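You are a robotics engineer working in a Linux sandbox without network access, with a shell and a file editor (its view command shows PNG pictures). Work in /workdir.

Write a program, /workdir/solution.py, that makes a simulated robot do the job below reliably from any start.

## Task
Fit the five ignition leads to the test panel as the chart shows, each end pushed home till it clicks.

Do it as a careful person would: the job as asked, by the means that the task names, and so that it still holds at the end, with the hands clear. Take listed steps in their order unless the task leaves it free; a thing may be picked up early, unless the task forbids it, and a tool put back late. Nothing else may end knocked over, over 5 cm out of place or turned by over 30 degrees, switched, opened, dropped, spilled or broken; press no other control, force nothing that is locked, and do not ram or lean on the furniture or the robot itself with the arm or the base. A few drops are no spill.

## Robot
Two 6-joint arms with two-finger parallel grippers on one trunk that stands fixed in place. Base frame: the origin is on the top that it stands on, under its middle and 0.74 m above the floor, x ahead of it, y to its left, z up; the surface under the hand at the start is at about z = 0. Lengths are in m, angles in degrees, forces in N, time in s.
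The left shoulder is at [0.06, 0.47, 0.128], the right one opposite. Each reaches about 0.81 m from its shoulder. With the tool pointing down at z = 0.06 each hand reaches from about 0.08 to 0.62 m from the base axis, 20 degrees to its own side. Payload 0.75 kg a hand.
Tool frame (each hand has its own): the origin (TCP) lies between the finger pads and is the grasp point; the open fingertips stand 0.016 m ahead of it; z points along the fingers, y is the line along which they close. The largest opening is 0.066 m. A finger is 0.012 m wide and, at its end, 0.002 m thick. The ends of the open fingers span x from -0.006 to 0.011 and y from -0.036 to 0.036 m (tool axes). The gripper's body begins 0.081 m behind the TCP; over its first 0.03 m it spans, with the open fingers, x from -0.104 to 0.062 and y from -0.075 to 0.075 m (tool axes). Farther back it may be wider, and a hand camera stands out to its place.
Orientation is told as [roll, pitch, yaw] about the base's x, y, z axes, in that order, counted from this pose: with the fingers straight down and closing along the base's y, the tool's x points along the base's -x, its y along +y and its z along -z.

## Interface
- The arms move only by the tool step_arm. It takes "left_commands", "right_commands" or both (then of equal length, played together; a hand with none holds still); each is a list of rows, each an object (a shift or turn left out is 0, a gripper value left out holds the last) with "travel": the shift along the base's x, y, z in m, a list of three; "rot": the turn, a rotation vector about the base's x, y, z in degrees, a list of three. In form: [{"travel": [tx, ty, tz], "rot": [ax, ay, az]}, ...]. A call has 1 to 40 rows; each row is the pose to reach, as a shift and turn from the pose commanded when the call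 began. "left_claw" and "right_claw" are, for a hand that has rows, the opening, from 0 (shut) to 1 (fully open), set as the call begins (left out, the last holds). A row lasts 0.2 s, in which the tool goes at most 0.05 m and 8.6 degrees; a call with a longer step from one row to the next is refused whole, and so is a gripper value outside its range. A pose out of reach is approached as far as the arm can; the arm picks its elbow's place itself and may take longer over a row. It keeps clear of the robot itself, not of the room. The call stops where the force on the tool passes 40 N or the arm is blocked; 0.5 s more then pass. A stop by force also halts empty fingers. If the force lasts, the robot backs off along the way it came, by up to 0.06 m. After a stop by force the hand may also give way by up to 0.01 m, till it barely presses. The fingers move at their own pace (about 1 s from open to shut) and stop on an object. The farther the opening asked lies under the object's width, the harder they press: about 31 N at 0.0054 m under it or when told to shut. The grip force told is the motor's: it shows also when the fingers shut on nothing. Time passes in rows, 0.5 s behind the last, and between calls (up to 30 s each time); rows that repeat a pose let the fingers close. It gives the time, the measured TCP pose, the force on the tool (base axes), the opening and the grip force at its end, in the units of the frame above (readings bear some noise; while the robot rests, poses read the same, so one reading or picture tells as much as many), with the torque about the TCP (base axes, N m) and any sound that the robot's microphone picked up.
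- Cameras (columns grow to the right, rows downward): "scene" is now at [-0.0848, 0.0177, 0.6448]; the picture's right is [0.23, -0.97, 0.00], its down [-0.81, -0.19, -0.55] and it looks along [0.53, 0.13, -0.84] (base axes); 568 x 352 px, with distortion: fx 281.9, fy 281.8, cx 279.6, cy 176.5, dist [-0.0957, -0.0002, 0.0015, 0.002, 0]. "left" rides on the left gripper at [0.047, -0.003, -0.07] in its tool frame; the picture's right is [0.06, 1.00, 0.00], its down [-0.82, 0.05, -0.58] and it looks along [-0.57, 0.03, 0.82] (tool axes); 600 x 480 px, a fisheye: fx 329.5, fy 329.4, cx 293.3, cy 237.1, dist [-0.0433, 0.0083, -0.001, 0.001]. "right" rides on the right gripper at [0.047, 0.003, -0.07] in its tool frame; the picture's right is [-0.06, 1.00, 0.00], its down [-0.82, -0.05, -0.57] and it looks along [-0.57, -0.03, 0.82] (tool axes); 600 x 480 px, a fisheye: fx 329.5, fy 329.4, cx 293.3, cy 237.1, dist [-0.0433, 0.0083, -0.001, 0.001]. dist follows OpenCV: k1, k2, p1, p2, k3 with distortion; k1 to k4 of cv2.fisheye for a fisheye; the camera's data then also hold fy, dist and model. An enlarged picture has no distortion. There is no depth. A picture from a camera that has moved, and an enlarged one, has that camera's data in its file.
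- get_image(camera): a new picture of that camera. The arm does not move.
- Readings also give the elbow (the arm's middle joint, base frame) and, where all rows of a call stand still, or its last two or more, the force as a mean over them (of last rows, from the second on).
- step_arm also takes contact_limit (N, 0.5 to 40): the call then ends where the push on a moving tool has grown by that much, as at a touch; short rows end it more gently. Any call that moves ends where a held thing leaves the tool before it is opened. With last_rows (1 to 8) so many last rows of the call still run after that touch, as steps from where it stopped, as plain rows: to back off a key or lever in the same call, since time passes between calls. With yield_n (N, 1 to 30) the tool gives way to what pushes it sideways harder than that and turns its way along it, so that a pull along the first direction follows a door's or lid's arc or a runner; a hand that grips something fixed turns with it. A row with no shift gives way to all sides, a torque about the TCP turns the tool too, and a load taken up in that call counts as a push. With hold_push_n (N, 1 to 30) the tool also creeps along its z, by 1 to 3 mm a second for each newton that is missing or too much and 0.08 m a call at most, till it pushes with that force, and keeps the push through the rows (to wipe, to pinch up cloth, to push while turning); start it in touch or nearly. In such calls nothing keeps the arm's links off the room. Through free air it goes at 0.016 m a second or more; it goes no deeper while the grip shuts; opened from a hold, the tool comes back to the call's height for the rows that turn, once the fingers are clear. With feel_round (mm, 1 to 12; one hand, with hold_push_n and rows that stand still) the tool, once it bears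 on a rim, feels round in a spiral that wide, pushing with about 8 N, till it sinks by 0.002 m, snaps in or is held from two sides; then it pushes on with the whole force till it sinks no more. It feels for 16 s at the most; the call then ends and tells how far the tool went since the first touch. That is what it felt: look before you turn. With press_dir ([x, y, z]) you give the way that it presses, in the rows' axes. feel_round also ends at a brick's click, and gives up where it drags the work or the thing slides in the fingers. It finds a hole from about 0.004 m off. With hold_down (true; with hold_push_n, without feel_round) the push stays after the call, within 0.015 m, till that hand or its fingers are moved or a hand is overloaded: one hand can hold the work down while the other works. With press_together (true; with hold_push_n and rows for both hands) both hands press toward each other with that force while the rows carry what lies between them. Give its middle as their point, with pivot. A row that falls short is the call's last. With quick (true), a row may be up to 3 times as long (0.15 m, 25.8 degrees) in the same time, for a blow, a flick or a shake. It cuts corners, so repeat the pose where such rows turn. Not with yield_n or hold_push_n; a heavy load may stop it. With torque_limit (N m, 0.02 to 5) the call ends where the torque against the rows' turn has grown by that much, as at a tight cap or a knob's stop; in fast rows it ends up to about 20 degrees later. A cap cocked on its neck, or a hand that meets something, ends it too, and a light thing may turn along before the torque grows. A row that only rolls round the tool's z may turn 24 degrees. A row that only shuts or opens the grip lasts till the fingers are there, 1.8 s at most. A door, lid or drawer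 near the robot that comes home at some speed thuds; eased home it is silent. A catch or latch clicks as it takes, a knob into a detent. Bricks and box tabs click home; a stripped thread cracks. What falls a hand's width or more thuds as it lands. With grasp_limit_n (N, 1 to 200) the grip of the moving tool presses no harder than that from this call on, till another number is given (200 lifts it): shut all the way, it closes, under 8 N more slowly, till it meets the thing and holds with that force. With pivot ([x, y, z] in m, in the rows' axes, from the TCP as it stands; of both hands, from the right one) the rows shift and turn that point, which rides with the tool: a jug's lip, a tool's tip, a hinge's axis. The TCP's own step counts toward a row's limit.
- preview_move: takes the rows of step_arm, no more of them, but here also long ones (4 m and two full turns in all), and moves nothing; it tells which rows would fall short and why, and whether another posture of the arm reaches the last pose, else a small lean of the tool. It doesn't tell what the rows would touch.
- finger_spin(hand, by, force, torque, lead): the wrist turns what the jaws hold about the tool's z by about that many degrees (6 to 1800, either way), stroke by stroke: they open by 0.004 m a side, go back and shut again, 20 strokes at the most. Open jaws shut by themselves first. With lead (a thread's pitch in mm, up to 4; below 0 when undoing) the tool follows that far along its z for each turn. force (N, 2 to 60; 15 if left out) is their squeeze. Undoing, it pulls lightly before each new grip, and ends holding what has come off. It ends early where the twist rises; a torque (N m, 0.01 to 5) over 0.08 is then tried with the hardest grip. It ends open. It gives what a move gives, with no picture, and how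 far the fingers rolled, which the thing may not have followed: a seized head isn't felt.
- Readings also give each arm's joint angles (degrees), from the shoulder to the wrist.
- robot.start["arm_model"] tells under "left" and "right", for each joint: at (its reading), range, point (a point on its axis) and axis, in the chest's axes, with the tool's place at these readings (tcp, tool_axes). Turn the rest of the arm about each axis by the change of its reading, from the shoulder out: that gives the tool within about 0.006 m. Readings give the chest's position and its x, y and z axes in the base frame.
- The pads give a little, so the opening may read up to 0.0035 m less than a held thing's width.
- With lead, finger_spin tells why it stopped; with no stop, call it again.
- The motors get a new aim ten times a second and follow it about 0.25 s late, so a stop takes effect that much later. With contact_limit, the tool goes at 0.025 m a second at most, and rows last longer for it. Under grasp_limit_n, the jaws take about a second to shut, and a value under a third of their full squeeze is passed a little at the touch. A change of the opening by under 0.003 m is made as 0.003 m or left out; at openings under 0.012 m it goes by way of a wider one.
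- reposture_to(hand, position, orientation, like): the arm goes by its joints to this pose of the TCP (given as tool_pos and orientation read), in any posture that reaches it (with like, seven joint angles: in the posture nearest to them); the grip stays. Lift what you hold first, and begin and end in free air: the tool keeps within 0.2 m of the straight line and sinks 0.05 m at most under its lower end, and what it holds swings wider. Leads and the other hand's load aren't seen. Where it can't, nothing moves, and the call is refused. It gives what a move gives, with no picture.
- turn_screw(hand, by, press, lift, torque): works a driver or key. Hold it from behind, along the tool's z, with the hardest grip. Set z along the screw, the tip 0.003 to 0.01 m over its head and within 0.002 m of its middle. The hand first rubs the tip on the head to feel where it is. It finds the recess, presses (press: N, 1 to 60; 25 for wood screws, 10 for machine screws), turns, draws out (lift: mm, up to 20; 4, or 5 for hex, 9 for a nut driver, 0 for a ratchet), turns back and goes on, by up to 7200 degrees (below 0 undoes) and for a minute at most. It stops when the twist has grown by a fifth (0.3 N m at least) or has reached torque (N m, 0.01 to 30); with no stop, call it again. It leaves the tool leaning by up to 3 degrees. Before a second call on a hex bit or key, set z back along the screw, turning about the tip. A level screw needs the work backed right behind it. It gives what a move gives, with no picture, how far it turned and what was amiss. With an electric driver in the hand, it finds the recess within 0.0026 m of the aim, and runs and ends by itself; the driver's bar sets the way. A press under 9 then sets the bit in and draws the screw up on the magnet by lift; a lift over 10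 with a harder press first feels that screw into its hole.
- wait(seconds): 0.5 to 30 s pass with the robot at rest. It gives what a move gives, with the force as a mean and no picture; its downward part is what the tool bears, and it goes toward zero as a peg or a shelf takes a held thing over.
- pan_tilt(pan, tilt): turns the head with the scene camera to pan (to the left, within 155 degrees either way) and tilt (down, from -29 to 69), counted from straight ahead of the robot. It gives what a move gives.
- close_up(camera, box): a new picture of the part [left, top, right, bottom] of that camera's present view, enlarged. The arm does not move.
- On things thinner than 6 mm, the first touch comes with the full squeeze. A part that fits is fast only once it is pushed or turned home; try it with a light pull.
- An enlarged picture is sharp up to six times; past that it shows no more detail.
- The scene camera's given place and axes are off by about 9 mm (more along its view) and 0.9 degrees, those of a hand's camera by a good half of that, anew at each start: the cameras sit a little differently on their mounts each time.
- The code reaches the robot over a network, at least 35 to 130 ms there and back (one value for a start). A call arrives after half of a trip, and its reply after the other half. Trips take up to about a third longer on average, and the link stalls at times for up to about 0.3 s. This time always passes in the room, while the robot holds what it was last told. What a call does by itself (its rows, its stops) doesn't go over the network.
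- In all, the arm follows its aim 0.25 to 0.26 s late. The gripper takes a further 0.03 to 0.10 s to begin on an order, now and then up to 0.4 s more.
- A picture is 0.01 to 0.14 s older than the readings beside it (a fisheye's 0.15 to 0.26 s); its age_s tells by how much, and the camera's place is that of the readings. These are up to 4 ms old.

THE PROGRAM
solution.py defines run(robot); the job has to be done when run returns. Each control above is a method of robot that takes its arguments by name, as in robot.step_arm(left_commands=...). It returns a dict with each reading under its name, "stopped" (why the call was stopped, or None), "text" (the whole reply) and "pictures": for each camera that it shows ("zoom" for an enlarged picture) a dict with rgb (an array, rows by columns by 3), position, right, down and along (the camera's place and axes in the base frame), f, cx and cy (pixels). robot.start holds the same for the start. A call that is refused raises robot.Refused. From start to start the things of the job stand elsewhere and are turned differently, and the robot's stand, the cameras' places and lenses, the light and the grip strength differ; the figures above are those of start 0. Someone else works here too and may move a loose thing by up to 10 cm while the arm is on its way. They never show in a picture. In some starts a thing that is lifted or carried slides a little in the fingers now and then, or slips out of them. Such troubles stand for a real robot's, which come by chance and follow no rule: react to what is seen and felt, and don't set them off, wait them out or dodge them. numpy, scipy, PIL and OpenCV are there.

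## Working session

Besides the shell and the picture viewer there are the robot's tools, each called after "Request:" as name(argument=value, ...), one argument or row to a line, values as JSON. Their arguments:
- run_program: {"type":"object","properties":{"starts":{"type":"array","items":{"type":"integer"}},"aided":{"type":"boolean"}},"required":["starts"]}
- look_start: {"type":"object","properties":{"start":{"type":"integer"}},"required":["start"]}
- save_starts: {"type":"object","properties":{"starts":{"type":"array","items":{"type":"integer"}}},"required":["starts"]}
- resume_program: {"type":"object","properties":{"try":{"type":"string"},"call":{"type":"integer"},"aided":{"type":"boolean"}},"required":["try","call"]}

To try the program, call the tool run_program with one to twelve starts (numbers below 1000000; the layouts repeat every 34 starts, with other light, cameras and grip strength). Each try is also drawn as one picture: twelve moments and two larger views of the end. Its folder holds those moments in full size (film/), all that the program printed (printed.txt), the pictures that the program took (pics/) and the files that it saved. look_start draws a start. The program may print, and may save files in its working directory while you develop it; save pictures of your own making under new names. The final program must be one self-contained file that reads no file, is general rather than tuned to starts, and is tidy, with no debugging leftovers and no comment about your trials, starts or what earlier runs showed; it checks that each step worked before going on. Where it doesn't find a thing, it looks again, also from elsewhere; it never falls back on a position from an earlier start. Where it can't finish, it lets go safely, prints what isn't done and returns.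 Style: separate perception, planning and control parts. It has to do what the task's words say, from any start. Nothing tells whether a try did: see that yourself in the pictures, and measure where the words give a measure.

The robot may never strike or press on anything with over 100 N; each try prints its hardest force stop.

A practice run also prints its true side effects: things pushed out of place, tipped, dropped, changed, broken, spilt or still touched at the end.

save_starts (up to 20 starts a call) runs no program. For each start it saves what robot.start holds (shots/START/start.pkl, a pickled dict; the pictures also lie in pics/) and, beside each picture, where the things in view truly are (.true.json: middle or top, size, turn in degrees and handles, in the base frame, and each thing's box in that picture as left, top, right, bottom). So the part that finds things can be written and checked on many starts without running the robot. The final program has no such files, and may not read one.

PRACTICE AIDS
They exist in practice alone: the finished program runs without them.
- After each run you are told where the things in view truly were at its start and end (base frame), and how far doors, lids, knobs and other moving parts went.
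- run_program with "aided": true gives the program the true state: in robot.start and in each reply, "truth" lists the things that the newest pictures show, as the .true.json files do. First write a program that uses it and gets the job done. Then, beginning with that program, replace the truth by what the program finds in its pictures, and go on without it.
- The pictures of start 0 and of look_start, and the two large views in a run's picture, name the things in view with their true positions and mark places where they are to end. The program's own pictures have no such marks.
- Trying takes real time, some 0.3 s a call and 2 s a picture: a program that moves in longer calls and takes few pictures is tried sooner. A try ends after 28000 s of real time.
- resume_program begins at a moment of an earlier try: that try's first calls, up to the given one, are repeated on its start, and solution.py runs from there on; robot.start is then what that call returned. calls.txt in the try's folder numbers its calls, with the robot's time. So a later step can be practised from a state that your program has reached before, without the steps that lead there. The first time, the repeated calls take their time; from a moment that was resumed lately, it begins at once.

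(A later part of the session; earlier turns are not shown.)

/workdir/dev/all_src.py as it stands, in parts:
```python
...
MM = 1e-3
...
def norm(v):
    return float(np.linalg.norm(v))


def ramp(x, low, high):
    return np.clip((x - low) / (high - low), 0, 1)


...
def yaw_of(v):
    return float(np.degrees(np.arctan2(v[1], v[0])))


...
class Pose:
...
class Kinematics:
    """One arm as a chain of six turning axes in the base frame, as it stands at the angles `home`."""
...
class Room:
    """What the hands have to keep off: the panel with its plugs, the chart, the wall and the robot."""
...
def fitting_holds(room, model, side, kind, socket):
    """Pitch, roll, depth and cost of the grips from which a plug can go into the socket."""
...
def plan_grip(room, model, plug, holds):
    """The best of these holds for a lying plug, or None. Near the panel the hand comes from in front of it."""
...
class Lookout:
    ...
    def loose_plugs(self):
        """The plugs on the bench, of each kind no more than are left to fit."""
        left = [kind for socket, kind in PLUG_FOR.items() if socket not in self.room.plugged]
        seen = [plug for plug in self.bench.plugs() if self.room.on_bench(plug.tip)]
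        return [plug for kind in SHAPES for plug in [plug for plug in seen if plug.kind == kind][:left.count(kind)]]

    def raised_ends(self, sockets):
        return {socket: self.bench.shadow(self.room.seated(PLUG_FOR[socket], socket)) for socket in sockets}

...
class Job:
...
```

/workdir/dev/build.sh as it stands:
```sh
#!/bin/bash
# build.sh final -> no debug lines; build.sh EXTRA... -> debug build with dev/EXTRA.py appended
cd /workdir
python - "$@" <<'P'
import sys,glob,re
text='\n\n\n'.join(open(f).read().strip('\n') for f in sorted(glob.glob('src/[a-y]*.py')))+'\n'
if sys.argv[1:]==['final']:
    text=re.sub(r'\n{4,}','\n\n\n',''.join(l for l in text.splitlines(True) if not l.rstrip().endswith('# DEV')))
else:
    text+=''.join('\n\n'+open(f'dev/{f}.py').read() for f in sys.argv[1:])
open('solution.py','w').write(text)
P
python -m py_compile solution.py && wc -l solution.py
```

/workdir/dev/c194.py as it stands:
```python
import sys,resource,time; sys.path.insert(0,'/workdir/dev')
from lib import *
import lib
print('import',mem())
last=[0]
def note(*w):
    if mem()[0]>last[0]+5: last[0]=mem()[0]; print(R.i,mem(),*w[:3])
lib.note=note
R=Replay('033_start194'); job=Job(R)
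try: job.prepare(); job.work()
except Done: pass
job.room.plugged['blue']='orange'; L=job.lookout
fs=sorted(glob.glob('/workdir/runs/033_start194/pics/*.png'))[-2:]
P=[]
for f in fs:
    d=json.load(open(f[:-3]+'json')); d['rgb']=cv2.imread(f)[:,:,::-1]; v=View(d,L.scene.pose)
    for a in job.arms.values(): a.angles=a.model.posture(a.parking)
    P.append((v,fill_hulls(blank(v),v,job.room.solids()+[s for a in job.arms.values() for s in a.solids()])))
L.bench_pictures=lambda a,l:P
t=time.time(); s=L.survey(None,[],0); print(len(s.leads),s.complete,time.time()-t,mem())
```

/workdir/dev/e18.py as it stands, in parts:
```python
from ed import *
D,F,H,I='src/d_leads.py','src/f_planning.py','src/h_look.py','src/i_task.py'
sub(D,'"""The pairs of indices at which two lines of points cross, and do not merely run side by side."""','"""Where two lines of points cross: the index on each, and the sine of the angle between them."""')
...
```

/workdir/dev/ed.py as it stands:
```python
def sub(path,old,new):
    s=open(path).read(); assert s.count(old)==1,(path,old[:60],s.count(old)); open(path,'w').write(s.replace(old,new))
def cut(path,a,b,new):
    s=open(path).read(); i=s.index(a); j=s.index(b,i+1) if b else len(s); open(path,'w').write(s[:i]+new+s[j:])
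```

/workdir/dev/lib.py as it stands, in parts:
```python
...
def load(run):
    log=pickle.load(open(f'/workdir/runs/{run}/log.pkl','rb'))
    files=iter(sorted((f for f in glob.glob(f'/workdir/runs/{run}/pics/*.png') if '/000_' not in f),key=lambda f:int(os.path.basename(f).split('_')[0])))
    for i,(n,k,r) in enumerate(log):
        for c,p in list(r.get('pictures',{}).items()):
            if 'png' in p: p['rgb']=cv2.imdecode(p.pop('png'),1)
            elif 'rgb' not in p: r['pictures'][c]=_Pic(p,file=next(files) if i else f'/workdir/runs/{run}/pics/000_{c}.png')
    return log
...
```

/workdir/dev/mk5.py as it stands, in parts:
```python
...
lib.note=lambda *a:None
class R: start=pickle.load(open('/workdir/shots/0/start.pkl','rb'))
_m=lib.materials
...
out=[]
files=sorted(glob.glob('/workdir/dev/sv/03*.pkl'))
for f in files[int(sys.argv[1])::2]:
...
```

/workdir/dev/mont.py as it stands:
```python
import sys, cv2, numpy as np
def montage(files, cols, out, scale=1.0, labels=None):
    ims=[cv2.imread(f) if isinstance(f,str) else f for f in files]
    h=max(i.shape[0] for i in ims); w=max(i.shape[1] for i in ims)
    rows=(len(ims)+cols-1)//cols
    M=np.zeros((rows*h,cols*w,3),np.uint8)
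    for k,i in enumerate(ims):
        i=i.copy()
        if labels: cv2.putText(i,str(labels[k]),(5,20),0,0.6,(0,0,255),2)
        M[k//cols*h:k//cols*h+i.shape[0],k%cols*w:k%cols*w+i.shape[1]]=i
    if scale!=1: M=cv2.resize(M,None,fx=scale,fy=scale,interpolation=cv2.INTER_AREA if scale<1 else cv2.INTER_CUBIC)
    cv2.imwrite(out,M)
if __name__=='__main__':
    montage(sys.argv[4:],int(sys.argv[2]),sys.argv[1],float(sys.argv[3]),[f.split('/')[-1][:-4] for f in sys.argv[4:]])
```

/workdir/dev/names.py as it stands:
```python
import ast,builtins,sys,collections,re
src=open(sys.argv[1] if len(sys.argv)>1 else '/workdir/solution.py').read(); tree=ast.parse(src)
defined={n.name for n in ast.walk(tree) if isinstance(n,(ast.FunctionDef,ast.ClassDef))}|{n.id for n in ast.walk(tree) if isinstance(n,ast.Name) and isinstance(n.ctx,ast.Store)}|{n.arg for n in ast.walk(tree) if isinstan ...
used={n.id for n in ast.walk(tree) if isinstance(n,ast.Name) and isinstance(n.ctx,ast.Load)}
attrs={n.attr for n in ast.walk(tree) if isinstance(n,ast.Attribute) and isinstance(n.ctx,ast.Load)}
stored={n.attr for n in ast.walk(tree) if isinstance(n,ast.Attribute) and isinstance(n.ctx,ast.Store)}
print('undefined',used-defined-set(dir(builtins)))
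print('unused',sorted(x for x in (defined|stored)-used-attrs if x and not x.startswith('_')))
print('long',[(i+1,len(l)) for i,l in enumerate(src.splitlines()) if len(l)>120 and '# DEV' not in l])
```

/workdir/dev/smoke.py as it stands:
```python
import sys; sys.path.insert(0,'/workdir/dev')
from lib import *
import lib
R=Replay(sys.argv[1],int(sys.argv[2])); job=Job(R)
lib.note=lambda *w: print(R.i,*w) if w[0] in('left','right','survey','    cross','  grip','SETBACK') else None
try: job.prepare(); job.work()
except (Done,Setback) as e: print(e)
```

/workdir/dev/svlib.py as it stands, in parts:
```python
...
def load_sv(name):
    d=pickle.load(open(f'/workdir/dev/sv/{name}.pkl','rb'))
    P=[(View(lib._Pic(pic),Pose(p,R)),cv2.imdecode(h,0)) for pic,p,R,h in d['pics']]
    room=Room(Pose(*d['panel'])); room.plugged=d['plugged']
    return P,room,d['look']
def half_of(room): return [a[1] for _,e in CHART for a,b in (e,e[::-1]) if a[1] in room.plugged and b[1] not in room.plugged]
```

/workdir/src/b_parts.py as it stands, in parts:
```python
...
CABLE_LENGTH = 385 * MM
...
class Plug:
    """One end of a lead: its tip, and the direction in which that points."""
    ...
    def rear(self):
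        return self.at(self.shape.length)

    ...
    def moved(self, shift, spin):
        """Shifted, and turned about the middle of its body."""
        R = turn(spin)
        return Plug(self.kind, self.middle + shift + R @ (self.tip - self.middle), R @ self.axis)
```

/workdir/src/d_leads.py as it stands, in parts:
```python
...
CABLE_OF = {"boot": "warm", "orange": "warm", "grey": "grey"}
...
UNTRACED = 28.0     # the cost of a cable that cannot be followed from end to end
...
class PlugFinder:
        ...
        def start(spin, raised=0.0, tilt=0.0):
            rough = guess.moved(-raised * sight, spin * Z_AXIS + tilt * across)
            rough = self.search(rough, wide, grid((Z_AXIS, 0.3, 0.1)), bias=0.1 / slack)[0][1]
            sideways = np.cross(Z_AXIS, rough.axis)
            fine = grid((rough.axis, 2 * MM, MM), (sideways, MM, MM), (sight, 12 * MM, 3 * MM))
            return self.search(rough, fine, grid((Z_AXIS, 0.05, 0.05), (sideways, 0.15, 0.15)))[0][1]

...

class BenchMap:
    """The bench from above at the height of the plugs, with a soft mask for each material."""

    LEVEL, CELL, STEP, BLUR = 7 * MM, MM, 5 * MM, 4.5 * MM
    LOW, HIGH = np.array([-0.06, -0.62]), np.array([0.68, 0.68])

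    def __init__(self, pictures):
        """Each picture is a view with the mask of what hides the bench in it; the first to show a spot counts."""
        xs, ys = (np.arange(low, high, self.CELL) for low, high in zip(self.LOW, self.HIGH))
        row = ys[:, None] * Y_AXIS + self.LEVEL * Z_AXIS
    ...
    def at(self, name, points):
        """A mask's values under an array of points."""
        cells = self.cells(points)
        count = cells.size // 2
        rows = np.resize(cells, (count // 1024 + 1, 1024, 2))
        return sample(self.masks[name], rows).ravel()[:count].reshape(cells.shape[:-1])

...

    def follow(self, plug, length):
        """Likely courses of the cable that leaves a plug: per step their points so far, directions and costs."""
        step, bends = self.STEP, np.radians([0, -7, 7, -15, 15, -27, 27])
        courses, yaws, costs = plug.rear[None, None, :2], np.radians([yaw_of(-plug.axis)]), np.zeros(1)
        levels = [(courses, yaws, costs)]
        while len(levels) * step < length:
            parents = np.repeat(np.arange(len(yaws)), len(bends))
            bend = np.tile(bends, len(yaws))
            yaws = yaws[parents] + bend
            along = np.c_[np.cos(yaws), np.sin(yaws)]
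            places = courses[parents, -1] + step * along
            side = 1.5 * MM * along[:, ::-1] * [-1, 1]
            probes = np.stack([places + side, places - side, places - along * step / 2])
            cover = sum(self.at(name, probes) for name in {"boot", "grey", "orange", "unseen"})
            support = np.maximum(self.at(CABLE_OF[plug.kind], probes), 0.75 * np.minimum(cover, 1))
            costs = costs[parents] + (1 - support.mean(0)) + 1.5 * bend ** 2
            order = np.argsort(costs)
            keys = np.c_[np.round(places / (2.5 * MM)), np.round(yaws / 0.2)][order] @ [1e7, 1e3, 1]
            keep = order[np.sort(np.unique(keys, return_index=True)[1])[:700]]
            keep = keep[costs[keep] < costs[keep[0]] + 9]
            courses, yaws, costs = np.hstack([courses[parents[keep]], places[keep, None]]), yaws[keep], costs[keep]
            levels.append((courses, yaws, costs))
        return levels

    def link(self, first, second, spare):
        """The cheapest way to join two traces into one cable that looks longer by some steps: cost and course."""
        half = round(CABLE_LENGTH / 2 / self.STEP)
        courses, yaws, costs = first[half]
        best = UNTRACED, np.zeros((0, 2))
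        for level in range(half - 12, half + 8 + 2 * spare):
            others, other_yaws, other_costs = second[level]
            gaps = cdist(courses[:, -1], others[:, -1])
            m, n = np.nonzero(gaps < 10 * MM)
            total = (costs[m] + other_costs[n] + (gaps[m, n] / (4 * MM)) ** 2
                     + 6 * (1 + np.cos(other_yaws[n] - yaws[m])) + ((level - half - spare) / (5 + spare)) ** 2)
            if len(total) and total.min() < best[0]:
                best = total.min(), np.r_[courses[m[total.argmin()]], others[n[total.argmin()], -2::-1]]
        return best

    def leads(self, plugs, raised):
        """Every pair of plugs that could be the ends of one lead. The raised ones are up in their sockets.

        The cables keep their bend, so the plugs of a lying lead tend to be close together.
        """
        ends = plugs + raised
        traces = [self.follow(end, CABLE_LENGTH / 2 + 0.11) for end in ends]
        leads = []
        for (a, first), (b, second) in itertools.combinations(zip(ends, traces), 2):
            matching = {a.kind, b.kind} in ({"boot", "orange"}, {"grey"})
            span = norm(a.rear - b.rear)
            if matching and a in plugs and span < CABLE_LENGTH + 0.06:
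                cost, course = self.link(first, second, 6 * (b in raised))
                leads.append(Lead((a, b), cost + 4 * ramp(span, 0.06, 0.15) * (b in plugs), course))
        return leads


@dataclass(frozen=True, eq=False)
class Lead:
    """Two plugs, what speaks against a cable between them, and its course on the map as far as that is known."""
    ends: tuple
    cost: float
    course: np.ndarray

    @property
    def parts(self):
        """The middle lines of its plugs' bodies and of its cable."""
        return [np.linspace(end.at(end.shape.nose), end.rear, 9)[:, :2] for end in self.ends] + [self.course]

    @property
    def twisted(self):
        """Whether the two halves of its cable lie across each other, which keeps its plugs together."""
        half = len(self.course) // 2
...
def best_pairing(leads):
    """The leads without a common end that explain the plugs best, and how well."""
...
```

View /workdir/view/m1.png

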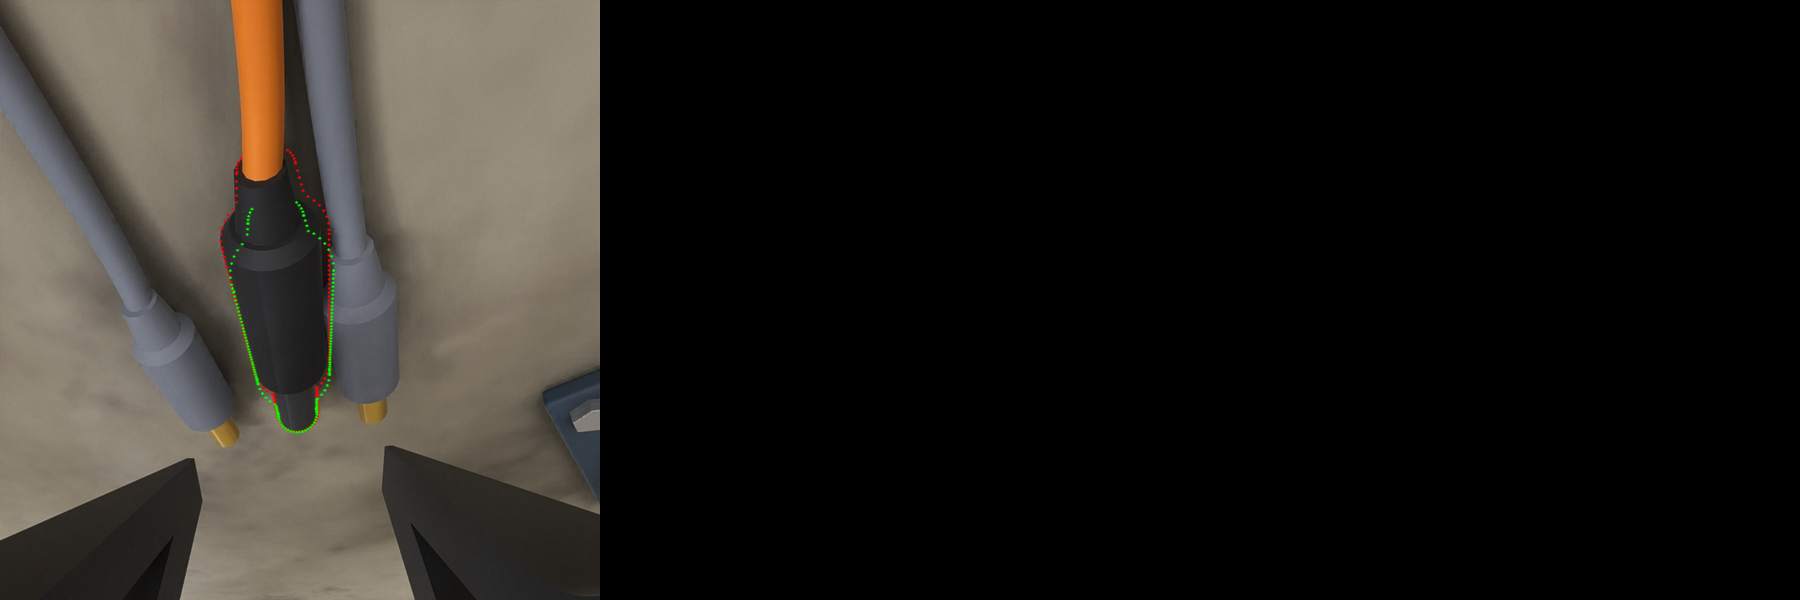

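```bash
cd /workdir && python - <<'E'
import sys; sys.path.insert(0,'dev')
from ed import *
cut('src/d_leads.py','''    def follow(self, plug, length):''','''    def leads(self, plugs, raised):''','''    def follow(self, plug, length):
        """Likely courses of the cable that leaves a plug, as the front that they have reached after each step."""
        step, bends = self.STEP, np.radians([0, -7, 7, -15, 15, -27, 27])
        fronts = [Front(plug.rear[None, :2], np.radians([yaw_of(-plug.axis)]), np.zeros(1))]
        while len(fronts) * step < length:
            front = fronts[-1]
            parents = np.repeat(np.arange(len(front.yaws)), len(bends))
            bend = np.tile(bends, len(front.yaws))
            yaws = front.yaws[parents] + bend
            along = np.c_[np.cos(yaws), np.sin(yaws)]
            places = front.places[parents] + step * along
            side = 1.5 * MM * along[:, ::-1] * [-1, 1]
            probes = np.stack([places + side, places - side, places - along * step / 2])
            cover = sum(self.at(name, probes) for name in ("boot", "grey", "orange", "unseen"))
            support = np.maximum(self.at(CABLE_OF[plug.kind], probes), 0.75 * np.minimum(cover, 1))
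            costs = front.costs[parents] + (1 - support.mean(0)) + 1.5 * bend ** 2
            order = np.argsort(costs)
            keys = np.c_[np.round(places / (2.5 * MM)), np.round(yaws / 0.2)][order] @ [1e7, 1e3, 1]
            keep = order[np.sort(np.unique(keys, return_index=True)[1])[:700]]
            keep = keep[costs[keep] < costs[keep[0]] + 9]
            fronts.append(Front(places[keep], yaws[keep], costs[keep], front, parents[keep]))
        return fronts

    def link(self, first, second, spare):
        """The cheapest way to join two traces into one cable that looks longer by some steps: cost and course."""
        half = round(CABLE_LENGTH / 2 / self.STEP)
        front, best = first[half], (UNTRACED, np.zeros((0, 2)))
        for steps in range(half - 12, half + 8 + 2 * spare):
            other = second[steps]
            gaps = cdist(front.places, other.places)
            m, n = np.nonzero(gaps < 10 * MM)
            total = (front.costs[m] + other.costs[n] + (gaps[m, n] / (4 * MM)) ** 2
                     + 6 * (1 + np.cos(other.yaws[n] - front.yaws[m])) + ((steps - half - spare) / (5 + spare)) ** 2)
            if len(total) and total.min() < best[0]:
                k = total.argmin()
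                best = total[k], np.array(front.course(m[k]) + other.course(n[k])[-2::-1])
        return best

''')
sub('src/d_leads.py','''class BenchMap:
''','''@dataclass(frozen=True, eq=False)
class Front:
    """The heads of the courses that a cable may take, and which heads of the front before they continue."""
    places: np.ndarray
    yaws: np.ndarray
    costs: np.ndarray
    before: "Front" = None
    parents: np.ndarray = None

    def course(self, index):
        return (self.before.course(self.parents[index]) if self.before else []) + [self.places[index]]


class BenchMap:
''')
E
python dev/c194.py; cd dev; cat > mk6.py <<'E'
from svlib import *
lib.note=lambda *a:None
class R: start=pickle.load(open('/workdir/shots/0/start.pkl','rb'))
files=sorted(glob.glob('/workdir/dev/sv/03*.pkl'))
for f in files[int(sys.argv[1])::2]:
    n=os.path.basename(f)[:-4]; d=pickle.load(open(f,'rb'))
    if d['look'] or len(d['plugged'])>7: continue
    P,room,look=load_sv(n)
    job=Job(R); L=job.lookout; job.room=L.room=room
    L.bench=B=BenchMap(P); plugs=L.loose_plugs(); raised=list(L.raised_ends(half_of(room)).values())
    res=[]; op1=[l for l in B.leads(plugs,raised) if l.ends[0].kind!='grey']
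    op0=[replace(l,cost=l.cost-4*ramp(norm(l.ends[0].rear-l.ends[1].rear),0.06,0.15)*(l.ends[1] in plugs)) for l in op1]
    for op in (op0,op1):
        g,ls=best_pairing(op)
        m=min([g-best_pairing([o for o in op if o is not l])[0] for l in ls if not raised or l.ends[1] in raised],default=99)
        E=plugs+raised
        res.append((round(float(m),1),sorted((E.index(l.ends[0]),E.index(l.ends[1]),round(1000*norm(l.ends[0].rear-l.ends[1].rear))) for l in ls)))
    if res[0][1]!=res[1][1]: print(n,len(raised),'DIFF',res)
    elif min(res[0][0],res[1][0])<7: print(n,len(raised),res[0][0],res[1][0])
E
(python mk6.py 0 > /tmp/a0 &  python mk6.py 1 >/tmp/a1; wait); sort /tmp/a0 /tmp/a1
```

```text
import (91, 91)
5 (163, 120) panel [ 334.96 -129.95    0.  ] 0.21788853319581666
6 (170, 118) left mount [-0.22  0.44  2.78]
8 (193, 132)   sighted 9 [ -3.54 -10.39   0.15]
37 (207, 207)     rating 0.7 0.96
65 (226, 226) survey 0 9
79 (236, 236) survey 0 8
4 True 1.470979928970337 (236, 236)
031_start117_246 1 2.0 2.0
031_start47_033 0 3.9 7.2
031_start61_031 0 0.3 3.6
031_start63_031 0 6.6 10.1
031_start63_091 0 DIFF [(3.0, [(0, 3, 198), (1, 4, 41), (2, 5, 44)]), (28.9, [(1, 4, 41), (2, 5, 44)])]
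031_start63_122 1 8.7 6.1
031_start63_349 0 DIFF [(1.2, [(0, 2, 18), (1, 3, 370)]), (1.2, [(0, 2, 18)])]
031_start63_373 0 0.4 0.4
031_start63_391 0 DIFF [(0.0, [(0, 3, 32), (1, 2, 304)]), (0.0, [(0, 3, 32)])]
031_start63_423 0 2.8 2.8
031_start63_454 1 1.8 1.8
031_start65_031 0 3.0 3.0
031_start65_073 1 DIFF [(25.3, [(0, 6, 42), (1, 4, 47), (2, 5, 218), (3, 9, 137)]), (25.3, [(0, 6, 42), (1, 4, 47), (3, 9, 137)])]
031_start65_099 0 DIFF [(0.7, [(0, 5, 42), (1, 3, 47), (2, 4, 219)]), (0.7, [(0, 5, 42), (1, 3, 47)])]
031_start65_102 0 DIFF [(0.7, [(0, 5, 42), (1, 3, 47), (2, 4, 218)]), (0.7, [(0, 5, 42), (1, 3, 47)])]
031_start65_221 1 DIFF [(99.0, [(0, 2, 47), (1, 3, 218)]), (99.0, [(0, 2, 47)])]
031_start65_252 0 DIFF [(0.6, [(0, 2, 47), (1, 3, 218)]), (0.6, [(0, 2, 47)])]
032_start104_031 0 4.9 4.9
032_start104_358 1 6.5 6.5
032_start86_031 0 0.9 4.5
032_start86_089 0 1.0 4.6
032_start86_149 0 1.1 4.7
032_start86_165 0 1.3 4.9
032_start86_214 0 1.0 4.6
032_start86_244 1 1.1 1.4
032_start86_282 0 0.3 4.8
032_start86_315 1 0.8 4.6
032_start86_352 0 3.0 2.1
032_start86_394 1 0.3 0.3
032_start97_031 0 6.4 9.9
033_start120_031 0 0.8 4.4
033_start120_091 0 0.9 4.5
033_start120_151 0 0.9 4.6
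033_start120_167 0 1.1 4.7
033_start120_217 0 1.0 4.6
033_start120_246 1 1.1 5.1
033_start120_284 0 DIFF [(0.0, [(0, 3, 150), (1, 2, 156)]), (8.0, [(0, 2, 13), (1, 3, 21)])]
033_start120_313 0 DIFF [(1.7, [(0, 3, 189), (1, 2, 186)]), (6.3, [(0, 2, 30), (1, 3, 17)])]
033_start120_356 1 0.9 4.9
033_start120_394 0 0.2 6.6
033_start120_423 1 DIFF [(0.1, [(0, 1, 196), (2, 3, 57)]), (3.9, [(0, 2, 13), (1, 3, 230)])]
033_start129_031 0 0.2 2.8
033_start129_068 1 0.6 2.9
033_start131_031 0 6.3 9.8
033_start133_031 0 3.0 3.0
033_start133_229 1 3.0 3.0
033_start138_031 0 5.4 5.4
033_start138_382 1 6.1 6.1
033_start160_164 0 0.3 3.4
033_start160_289 0 0.3 3.3
033_start160_491 2 0.9 0.9
033_start160_542 1 3.0 3.0
```

```bash
cd /workdir && cat > dev/c160b.py <<'E'
import sys; sys.path.insert(0,'/workdir/dev')
from lib import *
S=pickle.load(open('/workdir/dev/c160.pkl','rb'))
for k,(i,p,pan,m) in enumerate(S[::3]):
    room=Room(Pose(*pan)); model=Kinematics(*m[:4],Pose(*m[4:])); out=[]
    for sock,tower,dy in (('2','blue',0),('1','white',0.042)):
        plug=Plug(*p).moved(np.array([0,dy,0]),np.zeros(3)); room.plugged={sock:'boot'}
        g=plan_grip(room,model,plug,fitting_holds(room,model,1,'orange',tower))
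        out.append(g and (g.pitch,g.roll,round(float(g.cost),1),round(g.standoff[0]*1000)))
    print(i,out)
E
python dev/c160b.py; dev/build.sh logproxy; python dev/names.py; python dev/smoke.py 033_start122 200 | tail -4
```

```text
69 [(40, -28, 6.4, -40), (33, -18, 3.0, -15)]
89 [(40, -28, 5.4, -40), (40, -10, 1.8, -15)]
123 [(40, -28, 5.4, -40), (40, -10, 1.8, -15)]
201 [(40, -38, 9.6, -40), (40, -18, 4.3, -15)]
218 [(40, -38, 9.5, -40), (40, -18, 3.9, -15)]
235 [(40, -38, 9.5, -40), (40, -18, 3.6, -15)]
252 [(40, -38, 9.5, -40), (40, -18, 3.7, -15)]
326 [(40, -38, 10.1, -40), (40, -18, 4.0, -15)]
343 [(40, -38, 10.5, -40), (40, -18, 4.9, -15)]
2384 solution.py
undefined set()
unused []
long [(2384, 148)]
33     cross 1.0 2.5
33 left boot 2 [ -0.16 233.23   8.5 ] 2  1.6
DIVERGED at 37 step_arm close_up
```

```bash
cd /workdir && python dev/smoke.py 032_start37 200 | tail -3; cp -r src dev/src034
```

```text
31 left boot 2 [  6.72 189.54   8.5 ] 28  1.3
DIVERGED at 35 step_arm close_up
```

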